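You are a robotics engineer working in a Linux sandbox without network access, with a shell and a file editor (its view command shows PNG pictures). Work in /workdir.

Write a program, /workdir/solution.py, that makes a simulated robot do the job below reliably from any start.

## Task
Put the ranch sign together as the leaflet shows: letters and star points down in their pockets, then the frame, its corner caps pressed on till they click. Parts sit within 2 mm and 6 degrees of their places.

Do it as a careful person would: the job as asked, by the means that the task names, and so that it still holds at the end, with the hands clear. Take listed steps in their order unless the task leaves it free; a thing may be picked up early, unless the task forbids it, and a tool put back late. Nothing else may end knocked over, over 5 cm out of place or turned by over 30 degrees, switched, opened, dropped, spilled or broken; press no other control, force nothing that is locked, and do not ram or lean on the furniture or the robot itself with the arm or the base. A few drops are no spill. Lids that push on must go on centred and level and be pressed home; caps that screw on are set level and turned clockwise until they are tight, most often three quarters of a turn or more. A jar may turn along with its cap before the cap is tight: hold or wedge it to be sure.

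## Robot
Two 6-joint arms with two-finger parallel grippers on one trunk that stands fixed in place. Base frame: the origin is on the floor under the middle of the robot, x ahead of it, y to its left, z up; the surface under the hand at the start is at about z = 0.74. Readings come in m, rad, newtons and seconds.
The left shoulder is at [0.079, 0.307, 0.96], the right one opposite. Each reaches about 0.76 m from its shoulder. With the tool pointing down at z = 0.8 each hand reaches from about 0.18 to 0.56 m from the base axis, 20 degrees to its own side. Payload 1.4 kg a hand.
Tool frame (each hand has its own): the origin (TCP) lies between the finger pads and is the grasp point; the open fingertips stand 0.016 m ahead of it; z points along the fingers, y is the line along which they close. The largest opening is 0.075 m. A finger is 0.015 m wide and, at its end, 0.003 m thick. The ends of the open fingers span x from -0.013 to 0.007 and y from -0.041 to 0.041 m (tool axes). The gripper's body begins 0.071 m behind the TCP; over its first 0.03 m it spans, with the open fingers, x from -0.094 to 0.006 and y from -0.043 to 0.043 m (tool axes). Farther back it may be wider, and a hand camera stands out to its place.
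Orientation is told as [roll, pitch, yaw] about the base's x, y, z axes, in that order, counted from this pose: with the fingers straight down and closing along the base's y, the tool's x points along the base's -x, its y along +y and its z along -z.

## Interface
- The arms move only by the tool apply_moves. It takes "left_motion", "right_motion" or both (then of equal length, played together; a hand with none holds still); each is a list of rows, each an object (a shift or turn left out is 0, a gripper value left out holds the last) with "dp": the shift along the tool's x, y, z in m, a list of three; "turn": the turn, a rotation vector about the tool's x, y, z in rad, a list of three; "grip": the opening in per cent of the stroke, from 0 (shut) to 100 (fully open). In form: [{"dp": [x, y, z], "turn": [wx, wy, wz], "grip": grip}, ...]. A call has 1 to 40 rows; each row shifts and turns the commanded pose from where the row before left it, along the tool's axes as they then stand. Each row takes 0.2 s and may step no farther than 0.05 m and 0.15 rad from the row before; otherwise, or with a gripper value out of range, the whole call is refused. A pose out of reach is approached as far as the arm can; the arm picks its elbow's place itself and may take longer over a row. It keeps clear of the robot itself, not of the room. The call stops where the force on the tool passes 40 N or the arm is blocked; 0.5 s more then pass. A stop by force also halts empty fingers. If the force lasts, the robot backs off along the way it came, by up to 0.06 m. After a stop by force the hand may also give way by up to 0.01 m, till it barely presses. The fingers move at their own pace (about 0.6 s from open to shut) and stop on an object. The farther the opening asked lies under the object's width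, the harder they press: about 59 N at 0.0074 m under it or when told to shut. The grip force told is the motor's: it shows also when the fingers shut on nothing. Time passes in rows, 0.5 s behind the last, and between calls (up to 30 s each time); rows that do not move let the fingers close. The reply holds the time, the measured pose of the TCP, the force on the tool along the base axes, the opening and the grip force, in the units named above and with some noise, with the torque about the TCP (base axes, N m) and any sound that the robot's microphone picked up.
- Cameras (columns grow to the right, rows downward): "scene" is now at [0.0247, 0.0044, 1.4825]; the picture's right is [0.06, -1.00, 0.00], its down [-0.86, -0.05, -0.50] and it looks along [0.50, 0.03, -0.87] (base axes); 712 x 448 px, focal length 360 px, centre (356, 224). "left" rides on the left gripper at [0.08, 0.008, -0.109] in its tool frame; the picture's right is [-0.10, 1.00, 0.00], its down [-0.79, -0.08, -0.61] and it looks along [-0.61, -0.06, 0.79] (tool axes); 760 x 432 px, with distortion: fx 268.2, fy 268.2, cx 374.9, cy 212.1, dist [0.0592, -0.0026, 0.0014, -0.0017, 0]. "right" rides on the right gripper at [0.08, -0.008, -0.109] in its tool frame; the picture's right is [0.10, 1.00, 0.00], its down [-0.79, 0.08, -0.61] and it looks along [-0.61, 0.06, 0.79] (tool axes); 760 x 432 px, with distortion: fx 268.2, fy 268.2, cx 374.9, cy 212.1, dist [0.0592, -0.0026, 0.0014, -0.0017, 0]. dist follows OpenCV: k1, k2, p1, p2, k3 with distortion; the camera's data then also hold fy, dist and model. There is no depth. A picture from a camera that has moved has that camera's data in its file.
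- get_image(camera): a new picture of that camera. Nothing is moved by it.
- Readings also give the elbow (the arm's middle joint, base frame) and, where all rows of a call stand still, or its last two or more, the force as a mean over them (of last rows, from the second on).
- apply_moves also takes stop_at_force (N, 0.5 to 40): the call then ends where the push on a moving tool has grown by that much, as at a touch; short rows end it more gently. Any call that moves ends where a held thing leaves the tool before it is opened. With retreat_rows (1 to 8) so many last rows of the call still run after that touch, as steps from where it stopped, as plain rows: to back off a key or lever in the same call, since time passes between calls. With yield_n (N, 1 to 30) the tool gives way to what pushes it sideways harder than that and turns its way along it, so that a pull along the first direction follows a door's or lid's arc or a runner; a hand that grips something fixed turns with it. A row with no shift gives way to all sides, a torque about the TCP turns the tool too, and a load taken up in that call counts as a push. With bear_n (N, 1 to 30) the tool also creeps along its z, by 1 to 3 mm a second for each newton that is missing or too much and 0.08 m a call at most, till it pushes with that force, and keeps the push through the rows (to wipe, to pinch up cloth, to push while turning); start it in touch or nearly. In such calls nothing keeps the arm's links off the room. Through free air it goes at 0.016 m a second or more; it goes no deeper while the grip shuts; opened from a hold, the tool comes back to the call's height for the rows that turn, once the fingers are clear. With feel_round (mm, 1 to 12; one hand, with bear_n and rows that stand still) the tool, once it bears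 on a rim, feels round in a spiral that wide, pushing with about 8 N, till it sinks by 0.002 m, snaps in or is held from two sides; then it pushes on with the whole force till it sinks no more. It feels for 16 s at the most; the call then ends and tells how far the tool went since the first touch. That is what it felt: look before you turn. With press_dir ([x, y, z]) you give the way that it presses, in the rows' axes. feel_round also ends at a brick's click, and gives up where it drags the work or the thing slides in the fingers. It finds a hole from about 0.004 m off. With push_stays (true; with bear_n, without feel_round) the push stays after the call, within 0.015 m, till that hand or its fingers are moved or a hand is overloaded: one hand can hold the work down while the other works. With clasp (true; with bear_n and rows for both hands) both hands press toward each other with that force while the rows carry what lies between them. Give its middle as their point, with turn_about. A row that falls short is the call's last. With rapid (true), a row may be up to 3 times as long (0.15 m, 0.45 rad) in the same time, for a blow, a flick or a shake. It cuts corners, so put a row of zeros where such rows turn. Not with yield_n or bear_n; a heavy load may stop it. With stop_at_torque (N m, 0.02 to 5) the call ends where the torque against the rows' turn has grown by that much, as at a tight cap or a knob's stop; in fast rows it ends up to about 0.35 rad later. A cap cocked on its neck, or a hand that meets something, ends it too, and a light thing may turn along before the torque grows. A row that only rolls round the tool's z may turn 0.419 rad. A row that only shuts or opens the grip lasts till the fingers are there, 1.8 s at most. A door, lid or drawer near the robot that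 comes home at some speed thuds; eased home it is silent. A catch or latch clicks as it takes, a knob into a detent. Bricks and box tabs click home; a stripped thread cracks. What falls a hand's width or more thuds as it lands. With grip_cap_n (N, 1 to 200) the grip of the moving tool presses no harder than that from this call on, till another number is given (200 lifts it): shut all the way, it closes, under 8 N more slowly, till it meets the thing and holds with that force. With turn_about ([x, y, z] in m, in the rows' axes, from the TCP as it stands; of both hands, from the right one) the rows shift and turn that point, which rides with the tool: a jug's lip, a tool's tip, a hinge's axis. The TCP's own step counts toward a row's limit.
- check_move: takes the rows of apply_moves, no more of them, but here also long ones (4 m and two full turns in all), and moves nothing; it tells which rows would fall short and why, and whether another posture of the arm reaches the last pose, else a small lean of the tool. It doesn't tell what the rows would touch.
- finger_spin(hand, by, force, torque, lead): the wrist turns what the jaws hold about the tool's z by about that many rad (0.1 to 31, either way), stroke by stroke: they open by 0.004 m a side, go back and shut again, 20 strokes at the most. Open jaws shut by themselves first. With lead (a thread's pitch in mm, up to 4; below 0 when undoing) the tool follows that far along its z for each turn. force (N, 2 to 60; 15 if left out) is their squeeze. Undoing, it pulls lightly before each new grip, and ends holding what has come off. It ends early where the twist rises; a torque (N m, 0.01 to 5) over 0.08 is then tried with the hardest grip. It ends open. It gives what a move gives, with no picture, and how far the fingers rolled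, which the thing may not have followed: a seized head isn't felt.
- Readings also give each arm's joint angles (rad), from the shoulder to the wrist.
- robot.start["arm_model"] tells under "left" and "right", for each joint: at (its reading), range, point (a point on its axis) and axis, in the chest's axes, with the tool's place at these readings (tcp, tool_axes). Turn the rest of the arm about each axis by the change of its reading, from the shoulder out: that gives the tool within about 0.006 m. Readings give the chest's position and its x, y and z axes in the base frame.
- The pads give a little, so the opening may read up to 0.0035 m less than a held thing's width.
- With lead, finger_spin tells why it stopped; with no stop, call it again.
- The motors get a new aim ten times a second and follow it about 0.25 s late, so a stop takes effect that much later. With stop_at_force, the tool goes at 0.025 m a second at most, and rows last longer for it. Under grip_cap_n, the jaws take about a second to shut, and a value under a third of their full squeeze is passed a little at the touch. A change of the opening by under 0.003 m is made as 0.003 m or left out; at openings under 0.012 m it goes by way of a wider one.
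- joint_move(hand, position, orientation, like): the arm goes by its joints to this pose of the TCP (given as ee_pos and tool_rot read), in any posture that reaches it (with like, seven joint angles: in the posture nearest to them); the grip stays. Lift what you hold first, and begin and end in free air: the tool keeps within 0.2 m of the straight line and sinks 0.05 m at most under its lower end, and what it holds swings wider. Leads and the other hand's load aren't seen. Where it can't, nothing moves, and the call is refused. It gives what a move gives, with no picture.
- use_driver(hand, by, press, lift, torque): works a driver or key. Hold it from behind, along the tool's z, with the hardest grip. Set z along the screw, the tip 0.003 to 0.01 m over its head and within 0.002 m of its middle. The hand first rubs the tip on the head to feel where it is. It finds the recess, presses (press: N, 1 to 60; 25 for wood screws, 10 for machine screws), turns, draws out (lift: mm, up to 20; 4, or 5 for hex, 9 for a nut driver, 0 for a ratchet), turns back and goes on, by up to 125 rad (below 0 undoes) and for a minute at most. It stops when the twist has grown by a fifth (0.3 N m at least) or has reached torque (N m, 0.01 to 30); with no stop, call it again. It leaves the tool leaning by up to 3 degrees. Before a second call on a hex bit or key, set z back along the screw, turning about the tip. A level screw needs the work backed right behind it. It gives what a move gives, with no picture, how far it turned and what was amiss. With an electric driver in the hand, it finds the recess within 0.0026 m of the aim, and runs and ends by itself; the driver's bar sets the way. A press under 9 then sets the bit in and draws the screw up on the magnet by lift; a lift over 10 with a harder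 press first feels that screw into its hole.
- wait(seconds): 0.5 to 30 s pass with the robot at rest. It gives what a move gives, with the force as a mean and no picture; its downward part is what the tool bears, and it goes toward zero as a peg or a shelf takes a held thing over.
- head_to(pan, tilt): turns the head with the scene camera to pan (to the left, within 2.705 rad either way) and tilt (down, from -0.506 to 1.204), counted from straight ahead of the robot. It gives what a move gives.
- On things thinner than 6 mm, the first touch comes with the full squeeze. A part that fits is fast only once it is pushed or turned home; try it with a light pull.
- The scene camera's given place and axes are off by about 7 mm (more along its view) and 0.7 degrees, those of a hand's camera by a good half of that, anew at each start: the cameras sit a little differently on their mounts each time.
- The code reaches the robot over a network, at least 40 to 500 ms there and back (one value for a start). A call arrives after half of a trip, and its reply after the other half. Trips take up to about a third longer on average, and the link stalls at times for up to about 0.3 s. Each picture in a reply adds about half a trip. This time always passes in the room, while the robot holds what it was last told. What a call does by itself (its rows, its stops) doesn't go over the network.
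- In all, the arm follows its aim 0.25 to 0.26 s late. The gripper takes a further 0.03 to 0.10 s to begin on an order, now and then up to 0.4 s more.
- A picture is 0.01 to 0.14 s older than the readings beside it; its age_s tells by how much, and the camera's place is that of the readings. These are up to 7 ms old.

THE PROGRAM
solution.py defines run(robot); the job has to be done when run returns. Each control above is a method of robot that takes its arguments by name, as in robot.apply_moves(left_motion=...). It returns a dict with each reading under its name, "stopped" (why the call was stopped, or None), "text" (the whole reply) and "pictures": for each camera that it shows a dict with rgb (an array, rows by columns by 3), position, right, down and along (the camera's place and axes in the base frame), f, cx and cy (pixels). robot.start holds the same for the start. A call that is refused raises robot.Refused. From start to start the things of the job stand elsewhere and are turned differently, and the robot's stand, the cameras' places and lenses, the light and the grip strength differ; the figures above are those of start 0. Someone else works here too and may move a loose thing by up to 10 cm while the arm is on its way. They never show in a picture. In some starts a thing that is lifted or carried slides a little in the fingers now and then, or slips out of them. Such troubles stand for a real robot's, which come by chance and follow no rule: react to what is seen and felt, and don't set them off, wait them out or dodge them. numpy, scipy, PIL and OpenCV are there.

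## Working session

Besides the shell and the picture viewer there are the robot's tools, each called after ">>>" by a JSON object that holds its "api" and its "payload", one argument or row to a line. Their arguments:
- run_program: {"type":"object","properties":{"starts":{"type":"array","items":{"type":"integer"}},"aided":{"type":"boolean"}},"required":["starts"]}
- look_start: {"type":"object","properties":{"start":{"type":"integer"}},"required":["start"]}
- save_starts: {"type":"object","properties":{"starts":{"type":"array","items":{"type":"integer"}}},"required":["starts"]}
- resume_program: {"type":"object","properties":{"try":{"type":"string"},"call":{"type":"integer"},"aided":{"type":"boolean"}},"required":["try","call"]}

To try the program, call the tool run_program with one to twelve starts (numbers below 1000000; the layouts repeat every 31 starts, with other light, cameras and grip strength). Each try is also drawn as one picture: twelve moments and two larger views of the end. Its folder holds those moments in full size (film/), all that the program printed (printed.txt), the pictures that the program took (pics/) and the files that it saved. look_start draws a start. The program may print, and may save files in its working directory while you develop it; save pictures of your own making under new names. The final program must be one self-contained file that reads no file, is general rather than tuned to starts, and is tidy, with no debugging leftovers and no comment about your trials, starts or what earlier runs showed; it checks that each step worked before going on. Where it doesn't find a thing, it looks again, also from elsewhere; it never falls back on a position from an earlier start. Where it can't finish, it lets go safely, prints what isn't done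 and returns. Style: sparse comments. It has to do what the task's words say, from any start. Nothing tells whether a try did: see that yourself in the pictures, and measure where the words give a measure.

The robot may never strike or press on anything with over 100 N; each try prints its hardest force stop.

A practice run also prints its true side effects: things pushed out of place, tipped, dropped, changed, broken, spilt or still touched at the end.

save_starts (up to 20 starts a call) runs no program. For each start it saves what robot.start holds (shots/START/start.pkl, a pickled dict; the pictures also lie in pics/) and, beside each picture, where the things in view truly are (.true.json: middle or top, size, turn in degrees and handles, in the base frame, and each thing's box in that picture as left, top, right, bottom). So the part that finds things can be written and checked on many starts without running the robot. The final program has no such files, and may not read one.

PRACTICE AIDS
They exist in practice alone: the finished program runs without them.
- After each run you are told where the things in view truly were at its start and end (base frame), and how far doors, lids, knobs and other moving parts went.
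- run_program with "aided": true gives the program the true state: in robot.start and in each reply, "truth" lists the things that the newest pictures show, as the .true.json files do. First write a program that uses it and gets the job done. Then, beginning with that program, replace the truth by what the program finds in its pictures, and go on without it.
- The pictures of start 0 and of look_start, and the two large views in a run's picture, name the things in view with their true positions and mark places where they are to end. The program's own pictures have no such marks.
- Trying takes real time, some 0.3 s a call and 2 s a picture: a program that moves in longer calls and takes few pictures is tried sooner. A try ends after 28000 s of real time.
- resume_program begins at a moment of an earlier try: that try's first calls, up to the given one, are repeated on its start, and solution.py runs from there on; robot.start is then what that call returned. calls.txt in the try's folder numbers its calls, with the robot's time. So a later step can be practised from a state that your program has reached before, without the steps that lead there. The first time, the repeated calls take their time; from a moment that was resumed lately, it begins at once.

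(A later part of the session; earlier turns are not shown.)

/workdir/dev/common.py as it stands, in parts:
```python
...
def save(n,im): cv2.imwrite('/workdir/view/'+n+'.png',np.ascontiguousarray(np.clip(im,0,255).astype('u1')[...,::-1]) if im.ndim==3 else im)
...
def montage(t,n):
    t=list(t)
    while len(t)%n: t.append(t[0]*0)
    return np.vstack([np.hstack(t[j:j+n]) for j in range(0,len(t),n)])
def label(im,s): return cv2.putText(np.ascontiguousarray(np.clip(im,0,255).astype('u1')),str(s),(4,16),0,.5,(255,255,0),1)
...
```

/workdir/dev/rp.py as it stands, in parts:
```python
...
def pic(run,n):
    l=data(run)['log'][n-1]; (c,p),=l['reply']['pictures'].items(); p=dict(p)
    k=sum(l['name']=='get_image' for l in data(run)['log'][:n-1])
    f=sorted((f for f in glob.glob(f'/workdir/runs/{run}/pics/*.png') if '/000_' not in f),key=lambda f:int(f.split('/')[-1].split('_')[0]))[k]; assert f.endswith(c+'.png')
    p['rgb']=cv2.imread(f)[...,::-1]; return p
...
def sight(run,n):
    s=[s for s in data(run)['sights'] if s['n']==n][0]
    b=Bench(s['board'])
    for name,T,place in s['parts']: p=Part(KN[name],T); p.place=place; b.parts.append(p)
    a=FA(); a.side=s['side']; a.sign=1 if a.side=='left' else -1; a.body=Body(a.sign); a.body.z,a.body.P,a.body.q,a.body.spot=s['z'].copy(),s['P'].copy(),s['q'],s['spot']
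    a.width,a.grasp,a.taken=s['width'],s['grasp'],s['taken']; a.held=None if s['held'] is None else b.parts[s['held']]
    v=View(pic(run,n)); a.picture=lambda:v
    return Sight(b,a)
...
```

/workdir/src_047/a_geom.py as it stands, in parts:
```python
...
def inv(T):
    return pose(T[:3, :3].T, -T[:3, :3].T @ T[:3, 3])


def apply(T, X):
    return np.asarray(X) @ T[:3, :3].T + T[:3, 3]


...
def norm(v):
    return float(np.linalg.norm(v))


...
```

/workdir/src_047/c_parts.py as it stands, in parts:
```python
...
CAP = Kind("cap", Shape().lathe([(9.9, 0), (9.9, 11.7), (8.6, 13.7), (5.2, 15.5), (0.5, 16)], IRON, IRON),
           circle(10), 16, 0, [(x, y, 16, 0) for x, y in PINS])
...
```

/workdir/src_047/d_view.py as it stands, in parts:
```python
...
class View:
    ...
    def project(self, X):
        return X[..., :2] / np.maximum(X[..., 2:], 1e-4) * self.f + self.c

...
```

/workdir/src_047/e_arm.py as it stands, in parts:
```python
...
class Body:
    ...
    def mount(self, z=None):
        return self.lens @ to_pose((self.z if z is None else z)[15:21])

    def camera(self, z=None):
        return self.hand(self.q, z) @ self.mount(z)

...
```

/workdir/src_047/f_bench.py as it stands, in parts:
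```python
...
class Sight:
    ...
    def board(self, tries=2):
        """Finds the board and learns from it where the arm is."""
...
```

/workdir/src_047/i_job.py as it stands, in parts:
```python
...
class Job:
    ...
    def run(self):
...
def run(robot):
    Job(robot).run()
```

```bash
cd /workdir/dev; cat rp.py | head -60; grep -n "EXAMINE cap" -A1 ../runs/049_start216/out.txt | cut -c1-250 | head -24; cat ../src/f_bench.py
```

```text
from common import *
KN={k.name:k for k in KINDS}; KN.update(enumerate(KINDS+TUMBLED))
_c={}
def data(run):
    if run not in _c: _c[run]=pickle.load(open(f'/workdir/runs/{run}/log.pkl','rb'))
    return _c[run]
def pic(run,n):
    l=data(run)['log'][n-1]; (c,p),=l['reply']['pictures'].items(); p=dict(p)
    k=sum(l['name']=='get_image' for l in data(run)['log'][:n-1])
    f=sorted((f for f in glob.glob(f'/workdir/runs/{run}/pics/*.png') if '/000_' not in f),key=lambda f:int(f.split('/')[-1].split('_')[0]))[k]; assert f.endswith(c+'.png')
    p['rgb']=cv2.imread(f)[...,::-1]; return p
class FA:
    at=Arm.at
def sight(run,n):
    s=[s for s in data(run)['sights'] if s['n']==n][0]
    b=Bench(s['board'])
    for name,T,place in s['parts']: p=Part(KN[name],T); p.place=place; b.parts.append(p)
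    a=FA(); a.side=s['side']; a.sign=1 if a.side=='left' else -1; a.body=Body(a.sign); a.body.z,a.body.P,a.body.q,a.body.spot=s['z'].copy(),s['P'].copy(),s['q'],s['spot']
    a.width,a.grasp,a.taken=s['width'],s['grasp'],s['taken']; a.held=None if s['held'] is None else b.parts[s['held']]
    v=View(pic(run,n)); a.picture=lambda:v
    return Sight(b,a)
def show(S,scale=1,roi=None): return overlay(S.view,[r[:2] for r in S.expected(S.body.camera())],scale,roi)
if __name__=='__main__':
    t=[]; opt=dict(n=2,scale=.85,roi=None,board=True,hand=True,raw=False); opt.update(eval('dict(%s)'%(sys.argv[2] if len(sys.argv)>2 else '')))
    for run,idx in eval(sys.argv[1]):
        for n in idx:
            S=sight(run,n)
            if opt['board']: S.board()
            if opt['hand'] and S.arm.held: S.in_hand()
            if opt['raw']: t.append(label(overlay(S.view,[],opt['scale'],opt['roi']),f'{run} {n}'))
            t.append(label(show(S,opt['scale'],opt['roi']),f'{run} {n}'))
    save('a',montage(t,opt['n']))
29:272 EXAMINE cap [ 0.645 -0.171] #136 b0.80/312 d6.0 r [(0.75, 0), (0.69, 1), (0.65, 1), (0.59, 2)] is 0 TRUTH z0.748 tilt 0
30-277 cap right lean 35 to 1 #138 b0.00/0 p0.94/49 [-4.8 0.6 0. ] over [ 0.9 0.5 -1.7] #141 p1.00/60 [-0. -0. -0.] miss [1.4 0.7 1. ] w-0.7 w-1.1 
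--
34:302 EXAMINE cap [0.279 0.016] #154 b0.62/796 d1.7 r [(0.76, 0), (0.69, 2), (0.58, 1), (0.56, 1)] is 0 TRUTH z0.748 tilt 180
35-309 cap left lean 0 to 0 #156 b0.54/764 d2.2 p0.79/41 [-0.8 -0.3 0. ] over [-0.7 0.9 -0.1] #159 p0.76/47 [ 0.3 0.1 -0. ] miss [-0.9 1.4 0.8] w-0.3 w-1.1 
--
45:426 EXAMINE cap [0.263 0.048] #212 b0.64/938 d0.9 r [(0.73, 0), (0.69, 2), (0.61, 1), (0.56, 1)] is 0 TRUTH z0.748 tilt 180
46-433 cap right lean 0 to 1 #215 b0.72/1078 d4.3 p0.00/0 [0. 0. 0.] p0.00/0 [0. 0. 0.] 
--
49:449 EXAMINE cap [0.263 0.048] #220 b0.65/928 d0.4 r [(0.76, 0), (0.7, 1), (0.69, 2), (0.63, 1)] is 0 TRUTH z0.748 tilt 180
50-456 cap left lean 10 to 0 #222 b0.60/964 d1.2 p1.00/56 [-0. 0.4 0. ] over [-0.1 0.8 -0.3] #225 p0.81/52 [ 0.4 -0.1 0. ] miss [-0.2 1.2 -0.2] w-0.7 w-1.1 
--
59:566 EXAMINE cap [0.263 0.052] #279 b0.64/954 d1.0 r [(0.74, 0), (0.71, 2), (0.61, 1), (0.55, 1)] is 0 TRUTH z0.748 tilt 180
60-573 cap right lean 10 to 1 #282 b0.71/1084 d2.4 p0.00/0 [0. 0. 0.] p0.00/0 [0. 0. 0.] 
--
63:589 EXAMINE cap [0.263 0.052] #287 b0.64/942 d0.9 r [(0.74, 0), (0.67, 2), (0.63, 1), (0.55, 1)] is 0 TRUTH z0.748 tilt 180
64-596 cap left lean -15 to 0 (via 21 0 ) #289 b0.60/897 d1.3 p1.00/50 [ 4.3 -0. -0. ] over [-1.2 1.8 -1.5] #292 p0.73/35 [-0. -0.1 -0. ] miss [-2. 2.7 -1.5] miss [ 0.1 -1.1 -0. ] w-0.7 w-1.5 
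--
73:740 EXAMINE cap [0.263 0.048] #354 b0.64/957 d0.9 r [(0.76, 0), (0.7, 2), (0.61, 1), (0.61, 1)] is 0 TRUTH z0.748 tilt 180
74-747 cap right lean -15 to 1 #357 b0.76/1019 d3.9 p0.73/35 [ 4.2 -1.1 -0. ] over [-2. -2.5 -0.8] #360 p0.06/3 [0. 0. 0.] miss [0.7 1.3 1.1] w-0.7 w-1.1 
--
83:874 EXAMINE cap [0.265 0.042] #412 b0.60/880 d0.3 r [(0.76, 0), (0.7, 2), (0.63, 1), (0.59, 1)] is 0 TRUTH z0.748 tilt 180
84-881 cap left lean 20 to 0 #414 b0.60/1018 d1.5 p1.00/58 [1.3 0.7 0. ] over [-1.9 2.6 -0.4] #417 p0.72/26 [ 0.3 -0.1 -0. ] miss [-0.4 2.2 -1.2] miss [-0.1 -0.5 0.2] w-0.3 w-1.1 
--


# ---------------------------------------------------------------- what lies where


class Part:
    """A part is sure once a hand has seen or set it close by, and doubted while it may have tumbled."""

    def __init__(self, kind, T):
        self.kind, self.T, self.shown, self.place = kind, T, T, None
        self.sure, self.doubted = False, False

    @property
    def shape(self):
        return self.kind.shape if self.place is None else self.kind.sunk


def alike(a, b):
    return a.kind.whole is b.kind.whole and norm((a.T - b.T)[:2, 3]) < 0.015


def twins(kind, T):
    """The poses in which the part looks the same."""
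    return np.array([T @ pose(rz(a)) for a in np.arange(0, 2 * np.pi - 1e-6, kind.period or 10 * DEG)])


def outline_at(outline, T):
    return outline @ T[:2, :2].T + T[:2, 3]


class Block:
    """A convex obstacle with upright sides, under a level top and perhaps a slope (normal, offset)."""

    def __init__(self, corners, top, slope=None, give=0.0):
        P = self.corners = hull(np.array(corners, float))
        n = (np.roll(P, -1, 0) - P)[:, ::-1] * (1, -1)
        self.normals = n / np.linalg.norm(n, axis=1, keepdims=True)
        self.offsets, self.top, self.slope = (self.normals * P).sum(1) - give, top, slope

    def beside(self, X):
        return (X[..., :2] @ self.normals.T - self.offsets).max(-1)

    def gap(self, X):
        gap = np.maximum(self.beside(X), X[..., 2] - self.top)
        return gap if self.slope is None else np.maximum(gap, X @ self.slope[0] - self.slope[1])


def level(T, z=None):
    return flat(T[0, 3], T[1, 3], T[2, 3] if z is None else z, yaw_of(T))


class Bench:
    """The board and the parts, in a frame that the board defines and that is close to the base frame."""

    def __init__(self, board):
        self.board, self.parts, self.others, self.leaflet, self.ruled_out = board, [], [], None, []

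    def goal(self, kind, place):
        return self.board @ kind.places[place]

    def placed(self, kind):
        return {p.place: p for p in self.parts if p.kind is kind and p.place is not None}

    def loose(self, kinds=KINDS):
        return [p for p in self.parts if p.kind.whole in kinds and p.place is None]

    def open_places(self, kind):
        return [k for k in range(len(kind.places)) if k not in self.placed(kind)]

    def lacking(self, kinds):
        return [kind for kind in kinds for _ in self.open_places(kind)]

    def pinned(self, part):
        """For a rail that hangs on a pin, close to an open place: that place and the rail's pose in it."""
        holes = np.outer((-1, 1), (part.kind.outline[:, 0].max() - 0.011, 0, 0))
        for place in self.open_places(part.kind) if part.kind in RAILS else ():
            for T in twins(part.kind, self.goal(part.kind, place)):
                off = np.linalg.norm((apply(part.T, holes) - apply(T, holes))[:, :2], axis=1)
                if off.min() < 0.007 and off.max() < 0.016:
                    return place, T

    def floor(self, xy):
        u, v = np.abs(apply(inv(self.board), (xy[0], xy[1], 0))[:2])
        tops = [p.T[2, 3] + p.kind.height for p in self.parts if p.place is not None and p.kind in RAILS
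                and (np.abs(apply(inv(p.T), (xy[0], xy[1], 0))[:2]) < p.kind.outline.max(0)).all()]
        return max(tops + [FACE_Z if u < 0.160 and v < 0.114 else TABLE_Z])

    def blocks(self, without=None):
        B = self.board
        blocks = [Block(outline_at(box(179, 133) * MM, B), FACE_Z - 0.008),
                  Block(outline_at(box(160, 114) * MM, B), FACE_Z - 0.001),
                  Block(box(0.165, 0.43), 0.895),
                  Block(outline_at(box(0.1, 1) + (0.76, 0), B), 2.0)]
        blocks += [Block(outline_at(circle(4, x, y, 8) * MM, B), FACE_Z + PIN_TOP * MM) for x, y in PINS]
        blocks += [Block(outline_at(p.kind.outline, p.T), p.T[2, 3] + min(p.kind.height, 0.018),
                         give=0.002 * (p.place is not None)) for p in self.parts if p is not without]
        return blocks + self.others + [self.leaflet] * bool(self.leaflet)

    def scenery(self, camera, without=None):
        """Shapes in painting order as (shape, pose in the camera's frame, part); True stands for the board."""
        eye, back = camera[:3, 3], inv(camera)
        rank = {SHORT: 1, LONG: 2, CAP: 4}
        rows = [(-1, 0, BOARD, self.board, True)]
        rows += [(4 * (p.T[2, 3] > FACE_Z + 0.003) if p.place is None else rank.get(p.kind, 0),
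                  -norm(p.T[:3, 3] - eye), p.shape, p.T, p) for p in self.parts if p is not without]
        for x, y in PINS:
            foot = 16 if int(y < 0) in self.placed(LONG) else 8 if int(x < 0) in self.placed(SHORT) else 0
            rows.append((3, 0, PIN[foot], self.board @ shift(x * MM, y * MM), True))
        return [(shape, back @ T, owner) for _, _, shape, T, owner in sorted(rows, key=lambda r: r[:2])]


class Sight:
    """A picture of a hand's camera, with all that is expected in it."""

    def __init__(self, bench, arm):
        self.bench, self.arm, self.body = bench, arm, arm.body
        self.view = arm.picture()
        self.hand = [gripper_shape(outlines, arm.sign, arm.width) for outlines in (FINGERS, PALM)]
        keep_sight(self)  #DEV

    def expected(self, camera):
        arm, hand = self.arm, inv(self.body.mount())
        rows = self.bench.scenery(camera, arm.held) + [(self.hand[0], hand, arm)]
        if arm.held:
            rows.append((arm.held.shape, hand @ arm.grasp, arm.held))
        return [r for r in rows + [(self.hand[1], hand, arm)]
                if r[2] is arm or self.view.inside(self.view.project(apply(r[1], r[0].V)), -150).any()]

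    def fit(self, owners, frame, cov, reaches, gap=2.0, camera=None):
        rows = self.expected(self.body.camera() if camera is None else camera)
        moving = [k for k, r in enumerate(rows) if any(r[2] is o for o in owners)]
        if not moving:
            return Fit(frame)
        return self.view.fit([r[:2] for r in rows], moving, frame, cov, reaches, gap)

    def own_hand(self):
        """Learns where the lens sits from the gripper's outline."""
        body, hand = self.body, inv(self.body.mount())
        fit = self.view.fit([(shape, hand) for shape in self.hand], [0, 1], np.eye(4),
                            spread(2.5, 2.5, 4, 0.3, 0.3, 0.3), (24, 10, 3, 2))
        if fit.share > 0.5:
            seen = body.mount()
            noise = fit.cov + np.diag(spread(0.2, 0.2, 0.4, 0.06, 0.06, 0.06) ** 2)
            body.learn(lambda z: inv(body.mount(z)) @ seen, fit.T, noise)
        return fit.share > 0.5

    def board(self, tries=2):
        """Finds the board and learns from it where the arm is."""
        body, board = self.body, self.bench.board

        def seen(z):
            return inv(body.camera(z)) @ board

        cov = 2 * body.doubt(seen) + np.diag(spread(0.5, 0.5, 0.5, 0.1, 0.1, 0.1) ** 2)
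        root, rng, best = np.linalg.cholesky(cov), np.random.default_rng(1), Fit(None)
        owners = [True] + [p for p in self.bench.parts if p.place is not None]
        unsure = np.sqrt(np.trace(cov[:3, :3])) > 0.008
        for k in range(tries):
            frame = seen(body.z) @ to_pose(0.6 * (k > 0) * root @ rng.standard_normal(6))
            reaches = (40, 20, 8, 3, 2) if unsure else (20, 8, 3, 2) if k else (8, 3, 2)
            fit = self.fit(owners, frame, cov * (1 + 3 * (k > 0)), reaches, 4.0, board @ inv(frame))
            if fit.share > best.share and fit.count > 80:
                best = fit
            if best.share > 0.55:
                break
        before = body.hand(body.q)  #DEV
        found = best.share > 0.42 or best.share > 0.33 and best.count > 450
        if found:
            body.learn(seen, best.T, 2 * best.cov)
        note('b%.2f/%d' % (best.share, best.count), *(('d%.1f' % (1e3 * norm((body.hand(body.q) - before)[:3, 3])),) if best.count else ()), end=' ')  #DEV
        return found

    def lying(self, part):
        """Finds the marked part, and learns where it lies."""
        body = self.body

        def seen(z):
            return inv(body.camera(z)) @ body.marked(z)

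        frame, fits = seen(body.z), []
        cov = 2 * body.doubt(seen) + np.diag(spread(0.7, 0.7, 0.7, 0.3, 0.3, 0.5 * bool(part.kind.period) + 0.01) ** 2)
        loose = 2 * np.sqrt(cov[:2, :2].trace() / 2 + cov[5, 5] * part.kind.radius ** 2 / 4)
        reach = int(np.clip(loose * self.view.f / max(frame[2, 3], 0.1), 8, 36))
        for k in (0, -1, 1, -2, 2) if part.kind in RAILS else (0,):
            slide = shift(k * np.sqrt(cov[0, 0]))
            part.T = body.marked() @ slide
            fits.append(self.fit([part], frame @ slide, cov, (reach, 8, 3, 2)[int(reach < 12):]))
        fit, part.T = max(fits, key=lambda fit: fit.merit), body.marked()
        found = fit.merit > 0.47 if part.kind in RAILS else fit.share > 0.4
        if found:
            ray = inv(frame)[:3, 3]
            noise = 2 * fit.cov + np.diag(spread(0.3, 0.3, 0.3, 2, 2, 0.5) ** 2)
            noise[:3, :3] += np.outer(ray, ray) * 0.025 ** 2
            body.learn(seen, fit.T, noise)
        note('p%.2f/%d' % (fit.share, fit.count), mmdeg(inv(part.T) @ body.marked())[[0, 1, 5]], end=' ')  #DEV
        part.T = body.marked()
        return found

    def recognise(self, part):
        """Tries each way that the part may lie or lean, and takes on the one that shows best."""
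        camera, whole, floor = self.body.camera(), part.kind.whole, self.bench.floor(part.T[:2, 3])
        rail, upright, start = whole in RAILS, part.kind is whole, level(part.T, floor)
        step, turn = (np.pi, 2) if rail else (30 * DEG, 12)

        def attempt(kind, T, lift, tilt):
            part.kind, part.T = kind, T
            tilts = np.roll((tilt, tilt / (1 + 3 * rail)), int(kind is not whole))
            sigma = spread(5, 5, lift, *tilts, turn if kind.period else 0.01)
            fit = self.fit([part], inv(camera) @ T, sigma, (20, 8, 3, 2))
            score = fit.merit + (0.04 if kind is whole else -0.06) if rail else fit.share * fit.count / (fit.count + 15)
            return score, kind, camera @ fit.T

        tries = [attempt(kind, start @ pose(rz(yaw + np.pi / 2 * (rail and (kind is whole) != upright))), 2, 1.5)
                 for kind in [whole] + TUMBLED if kind.whole is whole for yaw in np.arange(0, kind.period or 1e-6, step)]
        tries.sort(key=lambda row: -row[0])
        score, kind, T = tries[0]
        T = level(T, floor)
        note('r', [(round(s, 2), ([whole] + TUMBLED).index(k)) for s, k, _ in tries[:4]], end=' ')  #DEV
        if score < 0.66 or rail and kind is not whole:
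            leaning = max((attempt(k, shift(z=up) @ U, 5, 12) for _, k, U in tries[:4] if k is whole or not rail
                           for up in (0, 0.008)), key=lambda row: row[0])
            note('lean %.2f' % leaning[0], round(tilt_of(leaning[2]) / DEG), end=' ')  #DEV
            if leaning[0] > score + 0.08 * (kind is whole or not rail):
                score, kind, T = leaning
        part.kind, part.T = kind, T
        return score > 0.42

    def in_hand(self):
        """Finds the held part between the pads, where it was taken or where it has slid to."""
        arm, mount = self.arm, self.body.mount()

        def attempt(slide, turn, sigma, *reaches):
            arm.grasp = pose(ry(turn * DEG), slide * np.cross((0, 1, 0), arm.taken[:3, 2])) @ arm.taken
            return self.fit([arm.held], inv(mount) @ arm.grasp, carried(sigma, arm.grasp), (*reaches, 8, 3, 2))

        def moved(fit):
            return norm(to_vec(mount @ fit.T @ inv(arm.taken)) / spread(4, 4, 4, 8, 8, 8))

        def lead(other):
            likely = arm.held.kind in RAILS and moved(other) < moved(fit) + 0.5
            return other.merit - fit.merit - (0.02 if likely else 0.08)

        fit = attempt(0, 0, spread(1.5, 0.5, 1.5, 0.7, 2, 1))
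        note('h%.2f' % fit.share, end='')  #DEV
        if fit.count and fit.share < 0.7:
            others = [attempt(0, turn, spread(5, 1, 5, 2, 8, 3), 24) for turn in (-12, 0, 12)]
            others += [attempt(slide * MM, 0, spread(4, 0.5, 1.5, 0.7, 2, 1), 16) for slide in (-12, -5, 5, 12)]
            other = max(others, key=lead)
            note('|%.2f' % other.share, end='')  #DEV
            if lead(other) > 0 and other.share > 0.3:
                fit = other
                note(' SLID', mmdeg(mount @ fit.T @ inv(arm.taken)), end=' ')  #DEV
                arm.taken = mount @ fit.T
        note('', mmdeg(mount @ fit.T @ inv(arm.taken)), end=' ')  #DEV
        arm.grasp = mount @ fit.T if fit.share > 0.25 else arm.taken

    def rise(self, part):
        """How far the part's highest corner stands above its place, and the pose in which it shows."""
        kind, camera, home, place = part.kind, self.body.camera(), part.T, part.place

        def height(fit):
            return apply(inv(home) @ camera @ fit.T, np.insert(kind.outline, 2, 0, 1))[:, 2].max()

        tilts = np.minimum(0.003 / np.abs(kind.outline).max(0)[::-1], 0.07)
        fit = self.fit([part], inv(camera) @ home, np.r_[0.0004, 0.0004, 0.003, tilts, 0.0004 / kind.radius], (8, 3, 2))
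        bar = fit.merit + 0.1
        for up, pitch in ((8, 0), (17, 0), (8, 3), (8, -3)) if kind in RAILS else ():
            part.T, part.place = home @ pose(ry(pitch * DEG), (0, 0, up * MM)), None
            perched = self.fit([part], inv(camera) @ part.T, spread(5, 3, 3, 2, 1, 1.5), (20, 8, 3, 2))
            if perched.merit > bar and height(perched) > 0.006 and tilt_of(camera @ perched.T) < 0.12:
                fit, bar = perched, perched.merit
        part.T, part.place = home, place
        note('s%.2f/%d rise %.1f' % (fit.share, fit.count, height(fit) * 1e3), end=' ')  #DEV
        return (height(fit), camera @ fit.T) if fit.share > (0.35 if kind in RAILS else 0.52) else (np.inf, home)
```

```bash
cd /workdir/dev; cat > z8.py <<'E'
from rp import *
def crop(run,n,half=28,zoom=4.5):
    S=sight(run,n)
    if S.arm.held: T=inv(S.body.mount())@S.arm.grasp
    else:
        S.board(1)
        caps=[p for p in S.bench.parts if p.kind.whole is CAP and p.place is None]
        c=S.body.camera(); p=min(caps,key=lambda p:norm((inv(c)@p.T)[:3,3]))
        T=inv(c)@p.T
    u,v=S.view.project(apply(T,(0,0,0.008))[None])[0].astype(int)
    im=pic(run,n)['rgb'][max(v-half,0):v+half,max(u-half,0):u+half].astype(float)
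    im=(255*(im/255)**0.55).astype(np.uint8)
    return label(cv2.resize(np.ascontiguousarray(im),(252,252),interpolation=cv2.INTER_CUBIC),f'{run[-3:]} {n}')
if __name__=='__main__':
    print()
    save('a',montage([crop(run,n) for run,idx in eval(sys.argv[1]) for n in idx],int(sys.argv[2])))
E
sed -n 29,37p ../runs/049_start216/out.txt | cut -c1-200; grep -n "EXAMINE cap" -A3 ../runs/049_start205/out.txt | cut -c1-170 | sed -n 14,34p
```

```text
272 EXAMINE cap [ 0.645 -0.171] #136 b0.80/312 d6.0 r [(0.75, 0), (0.69, 1), (0.65, 1), (0.59, 2)] is 0 TRUTH z0.748 tilt 0
277 cap right lean 35 to 1 #138 b0.00/0 p0.94/49 [-4.8 0.6 0. ] over [ 0.9 0.5 -1.7] #141 p1.00/60 [-0. -0. -0.] miss [1.4 0.7 1. ] w-0.7 w-1.1 
#146 b0.72/1083 d2.8 h0.98 [-0.5 0.1 0.4 -0.1 -1. 0.1] 
TROUBLE DROPPED ON PURPOSE
look [0.443 0.106] 18 2 True [('cap', 0.79, True)]
302 EXAMINE cap [0.279 0.016] #154 b0.62/796 d1.7 r [(0.76, 0), (0.69, 2), (0.58, 1), (0.56, 1)] is 0 TRUTH z0.748 tilt 180
309 cap left lean 0 to 0 #156 b0.54/764 d2.2 p0.79/41 [-0.8 -0.3 0. ] over [-0.7 0.9 -0.1] #159 p0.76/47 [ 0.3 0.1 -0. ] miss [-0.9 1.4 0.8] w-0.3 w-1.1 
NO DROP SPOT
  try 0 #164 b0.73/1279 d2.2 h0.66|0.76 [ 0. -0.4 -2.8 0.3 0.6 0. ] (-4.6 0.5 0.5) S(-1.1 0.2 1.0) (-1.0 1.6 1.3) (-4.4 0.7 0.6) S(-0.4 1.3 1.0) (-0.8 3.3 1.0) (-3.4 -1.2 0.9) S(1.2 -1.5 1.4) (1.3 0.5
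88-down [-1.9 1.8 0.3 0.3 -0.1 -0.1]
--
91:837 EXAMINE cap [0.441 0.237] #383 b0.69/1342 d1.6 r [(0.73, 0), (0.7, 2), (0.63, 1), (0.62, 1)] is 0 
92-842 cap left lean 0 to 0 #385 b0.69/1197 d1.7 p0.98/51 [-0.9 0.7 -0. ] over [0.1 0.1 0.7] #388 p0.59/36 [ 0.2 0.1 -0. ] miss [-0.9 0. -0.2] w-0.6 w-1.1 
93-  try 0 #393 b0.69/1115 d1.5 h0.62|0.70 [ 0.4 -0.1 -1.7 0.1 0.6 -0. ] (-4.6 1.2 1.4) S(0.1 0.1 2.1) (1.4 1.4 2.6) (-2.6 1.9 2.4) S(1.3 1.7 3.0) (1.6 3.2 3.2) (-3.2 -0.
94-  try 1 #406 b0.64/1053 d2.6 h0.82 [ 0.4 -0.4 -1.6 0.2 0.5 0.1] (-4.3 -0.3 1.9) S(0.8 1.4 2.7) (2.3 2.0 1.9) (-0.4 2.0 3.5) (-5.3 5.0 3.0) (-4.4 3.1 3.3) S(3.9 3.3 4.3
--
101:979 EXAMINE cap [ 0.306 -0.005] #444 b0.74/1149 d4.3 r [(0.72, 0), (0.7, 1), (0.69, 2), (0.57, 1)] is 0 
102-985 cap left lean 10 to 0 (via 21 0 ) #446 b0.67/1161 d2.8 p0.84/36 [ 2.9 0.9 -0. ] over [ 0.8 -0.5 0.8] #449 p0.00/0 [0. 0. 0.] miss [-0.6 0.6 -0.1] w-0.6 w-1.1 
103-  try 0 #454 b0.64/1099 d1.6 h0.70|0.72 [ 2.2 -0.1 -3.6 0.1 0.8 -0.1] (-4.0 0.3 -0.8) S(-1.8 -0.8 -0.8) (-0.5 -0.4 -0.4) (-3.7 0.8 -0.2) (-5.8 0.8 -0.9) S(-4.3 0.7 -3
104-  try 1 #467 b0.65/1148 d1.7 h0.61|0.66 [ 1.5 -0.2 -2.6 0.1 0.3 0. ] (-4.7 -0.1 0.1) S(4.0 1.6 0.8) (7.4 -2.5 -7.7) (0.6 -0.8 2.6) FAIL
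--
111:1100 EXAMINE cap [ 0.306 -0.005] #497 b0.68/1069 d3.7 r [(0.74, 0), (0.7, 2), (0.57, 1), (0.45, 1)] is 0 
112-1106 cap left lean -15 to 0 #499 b0.61/768 d1.8 p0.98/49 [0.9 0.8 0. ] over [-1.4 1.4 -2.6] #502 p0.36/20 [0. 0. 0.] miss [-1.7 2.1 -1.4] miss [ 0.7 -1.2 0.6] w-0.6 w
113-  try 0 #508 b0.63/1058 d1.9 h0.37|0.70 SLID [ 8.5 0.2 -9.9 -0.9 -7.8 -0.6]  [ 0. -0. 0. 0. 0. 0.] (-4.7 0.3 9.0) S(1.9 -0.8 9.2) (1.5 1.7 10.0) (-3.2 2.8 9.4) S(1.9 
114-  try 1 #523 b0.75/527 d3.2 h0.59|0.84 SLID [-5.1 -0.6 6.4 0.4 8.8 -0.8]  [ 0. -0. 0. 0. 0. 0.] (-5.5 -3.0 3.0) (-2.9 -0.2 2.9) S(1.0 1.9 4.3) (3.8 2.7 2.9) (0.8 3.0 
--
121:1255 EXAMINE cap [ 0.308 -0.007] #562 b0.65/1046 d3.4 r [(0.74, 0), (0.7, 2), (0.66, 1), (0.5, 1)] is 0 
122-1261 cap left lean 20 to 0 #564 b0.42/319 d0.0 p0.71/34 [ 6.2 -0.7 -0. ] over [ 0.1 -0.1 -0.1] #567 p0.00/0 [0. 0. 0.] miss [ 0.1 0.3 -0.1] w-0.6 w-1.1 
123-  try 0 #572 b0.68/1219 d1.0 h0.64|0.83 SLID [ 0.2 0.1 -6.6 -0.1 -3.2 0.2]  [ 0. -0. 0. 0. 0. 0.] (-4.0 -1.7 -0.5) S(-3.8 -2.6 -2.0) (-3.3 -3.1 -2.2) (-2.6 -3.4 -2.0)
124-  try 1 #581 b0.57/1028 d1.4 h0.83 [-0.1 -0.2 0.1 0.1 -0.1 -0. ] (-4.4 -0.0 1.1) S(5.4 1.6 1.9) (8.1 -2.6 -7.0) (1.6 -1.2 2.6) FAIL
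```

```bash
cd /workdir/dev; python z8.py "[('049_start216',[136,138,141,146,154,156,159,164,212,279,282,354]),('049_start205',[383,385,388,393,444,497])]" 6 2>&1 | tail -3
```

```text
                 ~~~~~~~~~~^^^^^^^^^^^^^^^^^^^^^^^^^^^^^^^^^^^^^^^^^^^^^^^^^^^^^^^^^^^^^^^^^^
cv2.error: OpenCV(4.12.0) /io/opencv/modules/imgproc/src/resize.cpp:4208: error: (-215:Assertion failed) !ssize.empty() in function 'resize'
```

View /workdir/view/a.png

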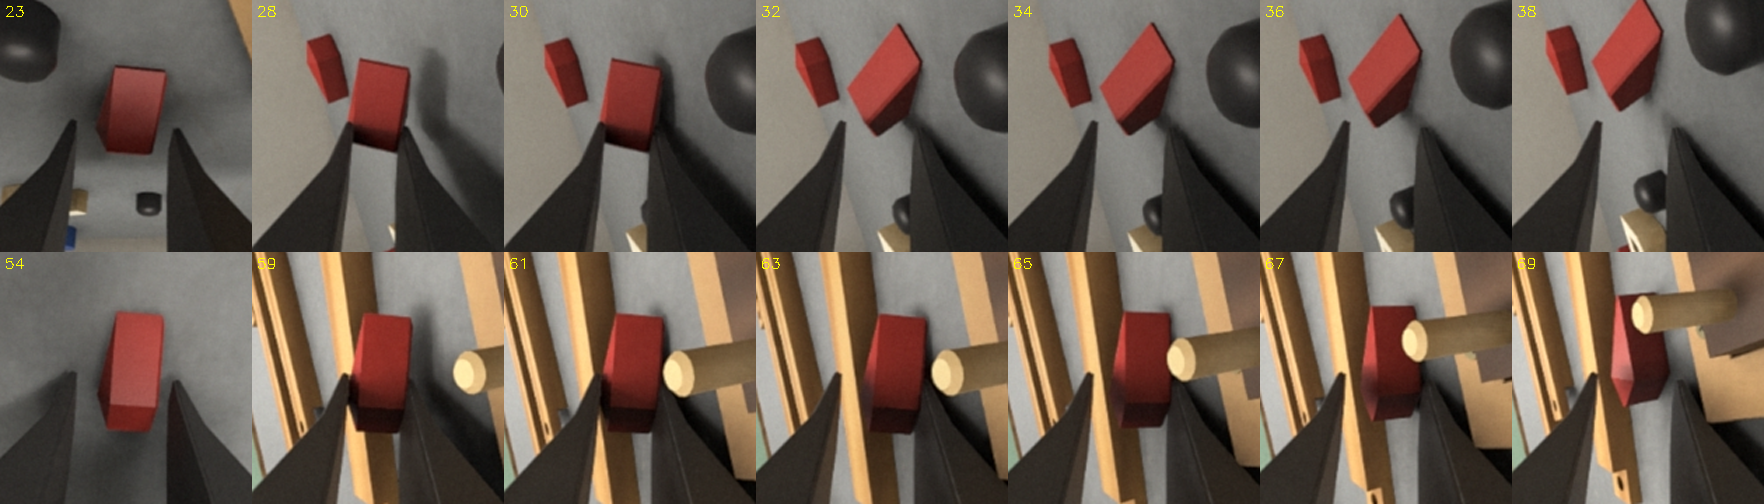

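```bash
cd /workdir/dev; sed -i 's|key=lambda p:norm((inv(c)@p.T)\[:3,3\]))|key=lambda p:norm((inv(S.arm.at)@p.T)[:3,3]))|' z8.py; python z8.py "[('049_start216',[136,138,141,146,154,156,159,164,212,279,282,354]),('049_start205',[383,385,388,393,444,497])]" 6 2>&1 | tail -3
```

```text
(no output)
```

View /workdir/view/a.png

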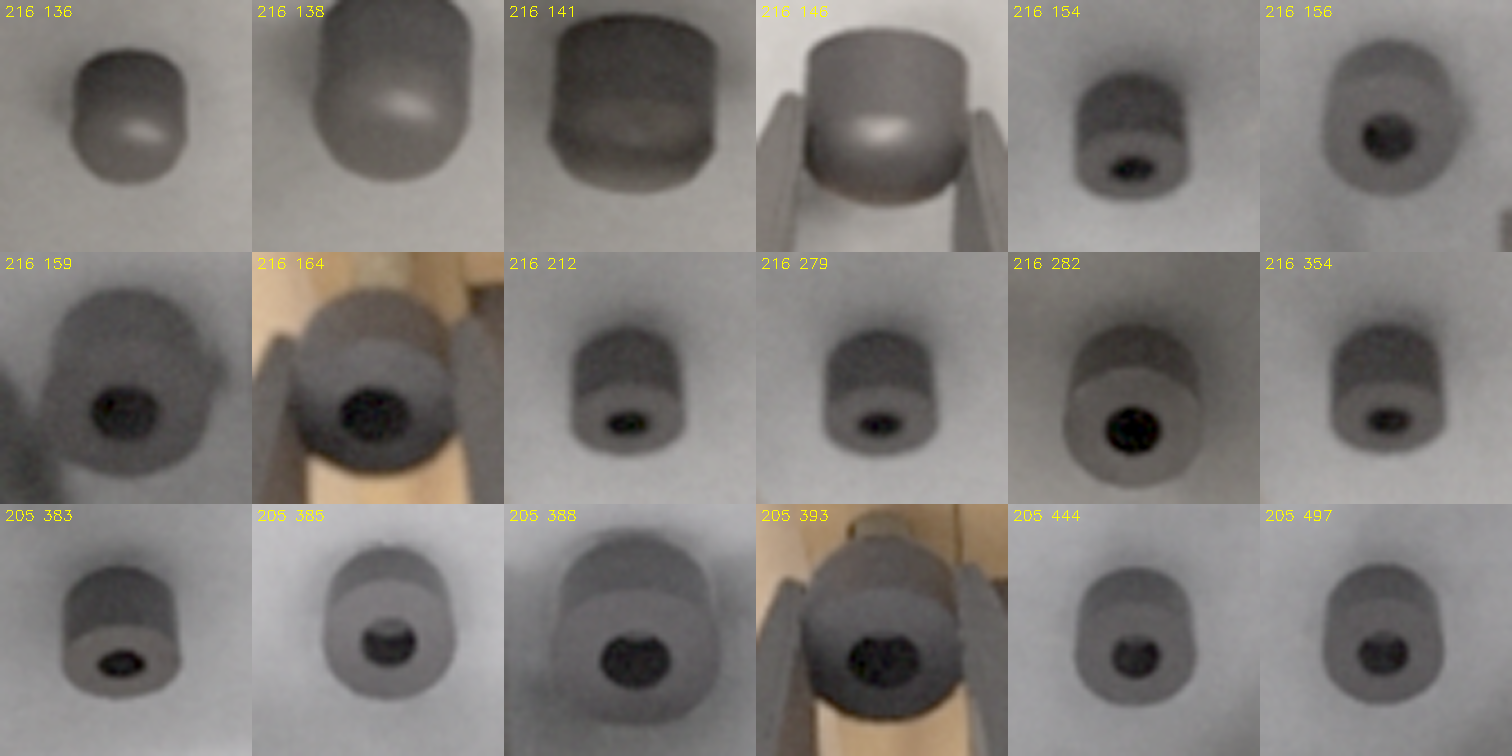

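```bash
cd /workdir; sed -n 1,110p src/d_view.py; cat src/b_mesh.py | sed -n 1,72p; grep -n "def circle" -A4 src/*.py
```

```text
# ---------------------------------------------------------------- pictures

FINE = 4
HALF = 3
NEAR = 0.012
VIVID = np.float32(2 * np.eye(3) - 1 / 3)


def clip_near(P):
    out = []
    for a, b in zip(P, np.roll(P, -1, 0)):
        if a[2] >= NEAR:
            out.append(a)
        if (a[2] >= NEAR) != (b[2] >= NEAR):
            out.append(a + (b - a) * (NEAR - a[2]) / (b[2] - a[2]))
    return np.array(out)


class Fit:
    """A fitted pose, with its covariance, the share of its edges that were seen, and their number.

    Its merit, for choosing among fits, also weighs each edge point by how much it alone pins the pose down.
    """

    def __init__(self, T, cov=None, share=0.0, count=0, merit=0.0):
        self.T, self.cov, self.share, self.count, self.merit = T, cov, share, count, merit


class View:
    """A picture in which shapes are fitted by their edges. Poses are in the camera's frame."""

    def __init__(self, pic):
        self.rgb = np.asarray(pic["rgb"], np.float32)
        self.soft = cv2.GaussianBlur(self.rgb, (0, 0), 0.6) @ VIVID
        self.h, self.w = self.rgb.shape[:2]
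        self.f, self.c = pic["f"], np.array([pic["cx"], pic["cy"]])
        self.dist = np.array(pic.get("dist", np.zeros(5)), float)
        self.told = tidy(pose(np.array([pic["right"], pic["down"], pic["along"]]).T, pic["position"]))
        self.even = self.read(np.stack(np.meshgrid(np.arange(self.w), np.arange(self.h)), -1), self.rgb)

    def project(self, X):
        return X[..., :2] / np.maximum(X[..., 2:], 1e-4) * self.f + self.c

    def distort(self, uv):
        x, y = np.moveaxis((uv - self.c) / self.f, -1, 0)
        k1, k2, p1, p2, k3 = self.dist
        r = np.minimum(x * x + y * y, 9)
        g = 1 + r * (k1 + r * (k2 + r * k3))
        return np.stack([x * g + 2 * p1 * x * y + p2 * (r + 2 * x * x),
                         y * g + p1 * (r + 2 * y * y) + 2 * p2 * x * y], -1) * self.f + self.c

    def read(self, uv, image=None):
        raw = self.distort(uv).astype(np.float32)
        return cv2.remap(self.soft if image is None else image, raw, None, cv2.INTER_CUBIC,
                         borderMode=cv2.BORDER_REPLICATE)

    def inside(self, uv, edge=2):
        raw = self.distort(uv)
        return ((raw >= edge) & (raw <= (self.w - 1 - edge, self.h - 1 - edge))).all(-1)

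    def paint(self, items):
        """Face numbers, FINE times finer than the picture; later items cover earlier ones."""
        ids = np.zeros((self.h * FINE, self.w * FINE), np.uint16)
        firsts, colours, first = [], [np.array([[140.0, 135, 128]])], 1
        for shape, T in items:
            X, eye = apply(T, shape.V), inv(T)[:3, 3]
            uv = self.project(X)
            fine = np.round(((uv + 0.5) * FINE - 0.5).clip(-1e5, 1e5) * 16).astype(np.int32)
            away = shape.centres - eye
            front = (away * shape.normals).sum(1) < 0
            for f in np.lexsort((-(away ** 2).sum(1), shape.layers)):
                if not front[f]:
                    continue
                loops = []
                for loop in shape.faces[f][0]:
                    if X[loop, 2].min() >= NEAR:
                        loops.append(fine[loop])
                    elif X[loop, 2].max() > NEAR:
                        cut = self.project(clip_near(X[loop]))
                        loops.append(np.round(((cut + 0.5) * FINE - 0.5) * 16).astype(np.int32))
                if loops:
                    cv2.fillPoly(ids, loops, int(first + f), cv2.LINE_8, 4)
            firsts.append(first)
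            colours.append(shape.colours)
            first += len(shape.faces)
        return ids, firsts + [first], np.vstack(colours)

    def tint(self, ids, colours, uv, trust):
        """The faces' colours as this picture shows them round the points uv."""
        small, near = ids[FINE // 2::FINE, FINE // 2::FINE], np.zeros((self.h, self.w), np.uint8)
        near[uv[:, 1].astype(int).clip(0, self.h - 1), uv[:, 0].astype(int).clip(0, self.w - 1)] = 1
        cross = cv2.getStructuringElement(cv2.MORPH_CROSS, (3, 3))
        pure = (cv2.erode(small, cross) == cv2.dilate(small, cross)) & (cv2.dilate(near, np.ones((15, 15))) > 0)
        k, seen = small[pure], self.even[pure]
        n = np.bincount(k, minlength=len(colours))[:, None]
        total = np.stack([np.bincount(k, seen[:, c], len(colours)) for c in range(3)], 1)
        colours = colours + trust * (total - n * colours) / (n + 12)
        if n[0] > 50:
            colours[0] = np.median(seen[k == 0], 0)
        return colours

    def edge_points(self, shape, T, gap):
        eye = inv(T)[:3, 3]
        front = ((shape.centres - eye) * shape.normals).sum(1) < 0
        a, b, f, g = shape.edges.T
        live = np.flatnonzero(np.where(shape.soft, front[f] != front[g], front[f] | front[g]))
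        A, B = shape.V[a[live]], shape.V[b[live]]
        depth = np.maximum(apply(T, (A + B) / 2)[:, 2], 0.1)


# ---------------------------------------------------------------- shapes

class Shape:
    """Flat faces in painting order (by layer, then from far to near)."""

    def __init__(self):
        self.V, self.faces = np.zeros((0, 3)), []

    def points(self, P):
        self.V = np.vstack([self.V, P])
        return list(range(len(self.V) - len(P), len(self.V)))

    def face(self, loops, colour, layer, smooth=False):
        self.faces.append((loops, colour, layer, smooth))

    def ring(self, outline, z):
        return self.points(np.c_[outline, np.full(len(outline), z)] * MM)

    def band(self, low, high, colour, layer, smooth=False):
        for k in range(len(low)):
            self.face([[low[k - 1], low[k], high[k], high[k - 1]]], colour, layer, smooth)

    def prism(self, outline, z0, z1, top, side, layer=0, holes=(), hole_z=None, hole_side=None):
        loops = []
        for k, line in enumerate([outline, *holes]):
            line = np.array(line, float)[::-1 if k else 1]
            loops.append(self.ring(line, z1))
            low = self.ring(line, hole_z if k and hole_z is not None else z0)
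            self.band(low, loops[-1], hole_side if k and hole_side else side, layer, is_round(line))
        self.face(loops, top, layer + 1)
        return self

    def lathe(self, profile, colour, top, layer=0, at=(0, 0)):
        rings = [self.ring(circle(r, *at), z) for r, z in profile]
        for low, high in zip(rings, rings[1:]):
            self.band(low, high, colour, layer, True)
        self.face([rings[-1]], top, layer + 1, top == colour)
        return self

    def done(self):
        normals, sides = [], {}
        for f, (loops, *_) in enumerate(self.faces):
            P = self.V[loops[0]]
            n = np.cross(P, np.roll(P, -1, 0)).sum(0)
            normals.append(n / norm(n))
            for loop in loops:
                for a, b in zip(loop, loop[1:] + loop[:1]):
                    sides.setdefault((min(a, b), max(a, b)), []).append(f)
        self.normals = np.array(normals)
        self.centres = np.array([self.V[f[0][0]].mean(0) for f in self.faces])
        self.colours = np.array([f[1] for f in self.faces], float)
        self.layers = np.array([f[2] for f in self.faces])
        self.edges = np.array([(a, b, f[0], f[-1]) for (a, b), f in sides.items()])
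        smooth = np.array([f[3] for f in self.faces])
        f, g = self.edges[:, 2:].T
        self.soft = smooth[f] & smooth[g] & (f != g)
        return self


def circle(r, x=0.0, y=0.0, n=20):
    a = np.arange(n) * 2 * np.pi / n
    return np.c_[x + r * np.cos(a), y + r * np.sin(a)]


def is_round(line):
    return len(line) == 20


def box(x, y):
    return np.array([(-x, -y), (x, -y), (x, y), (-x, y)], float)
src/b_mesh.py:62:def circle(r, x=0.0, y=0.0, n=20):
src/b_mesh.py-63-    a = np.arange(n) * 2 * np.pi / n
src/b_mesh.py-64-    return np.c_[x + r * np.cos(a), y + r * np.sin(a)]
src/b_mesh.py-65-
src/b_mesh.py-66-
```

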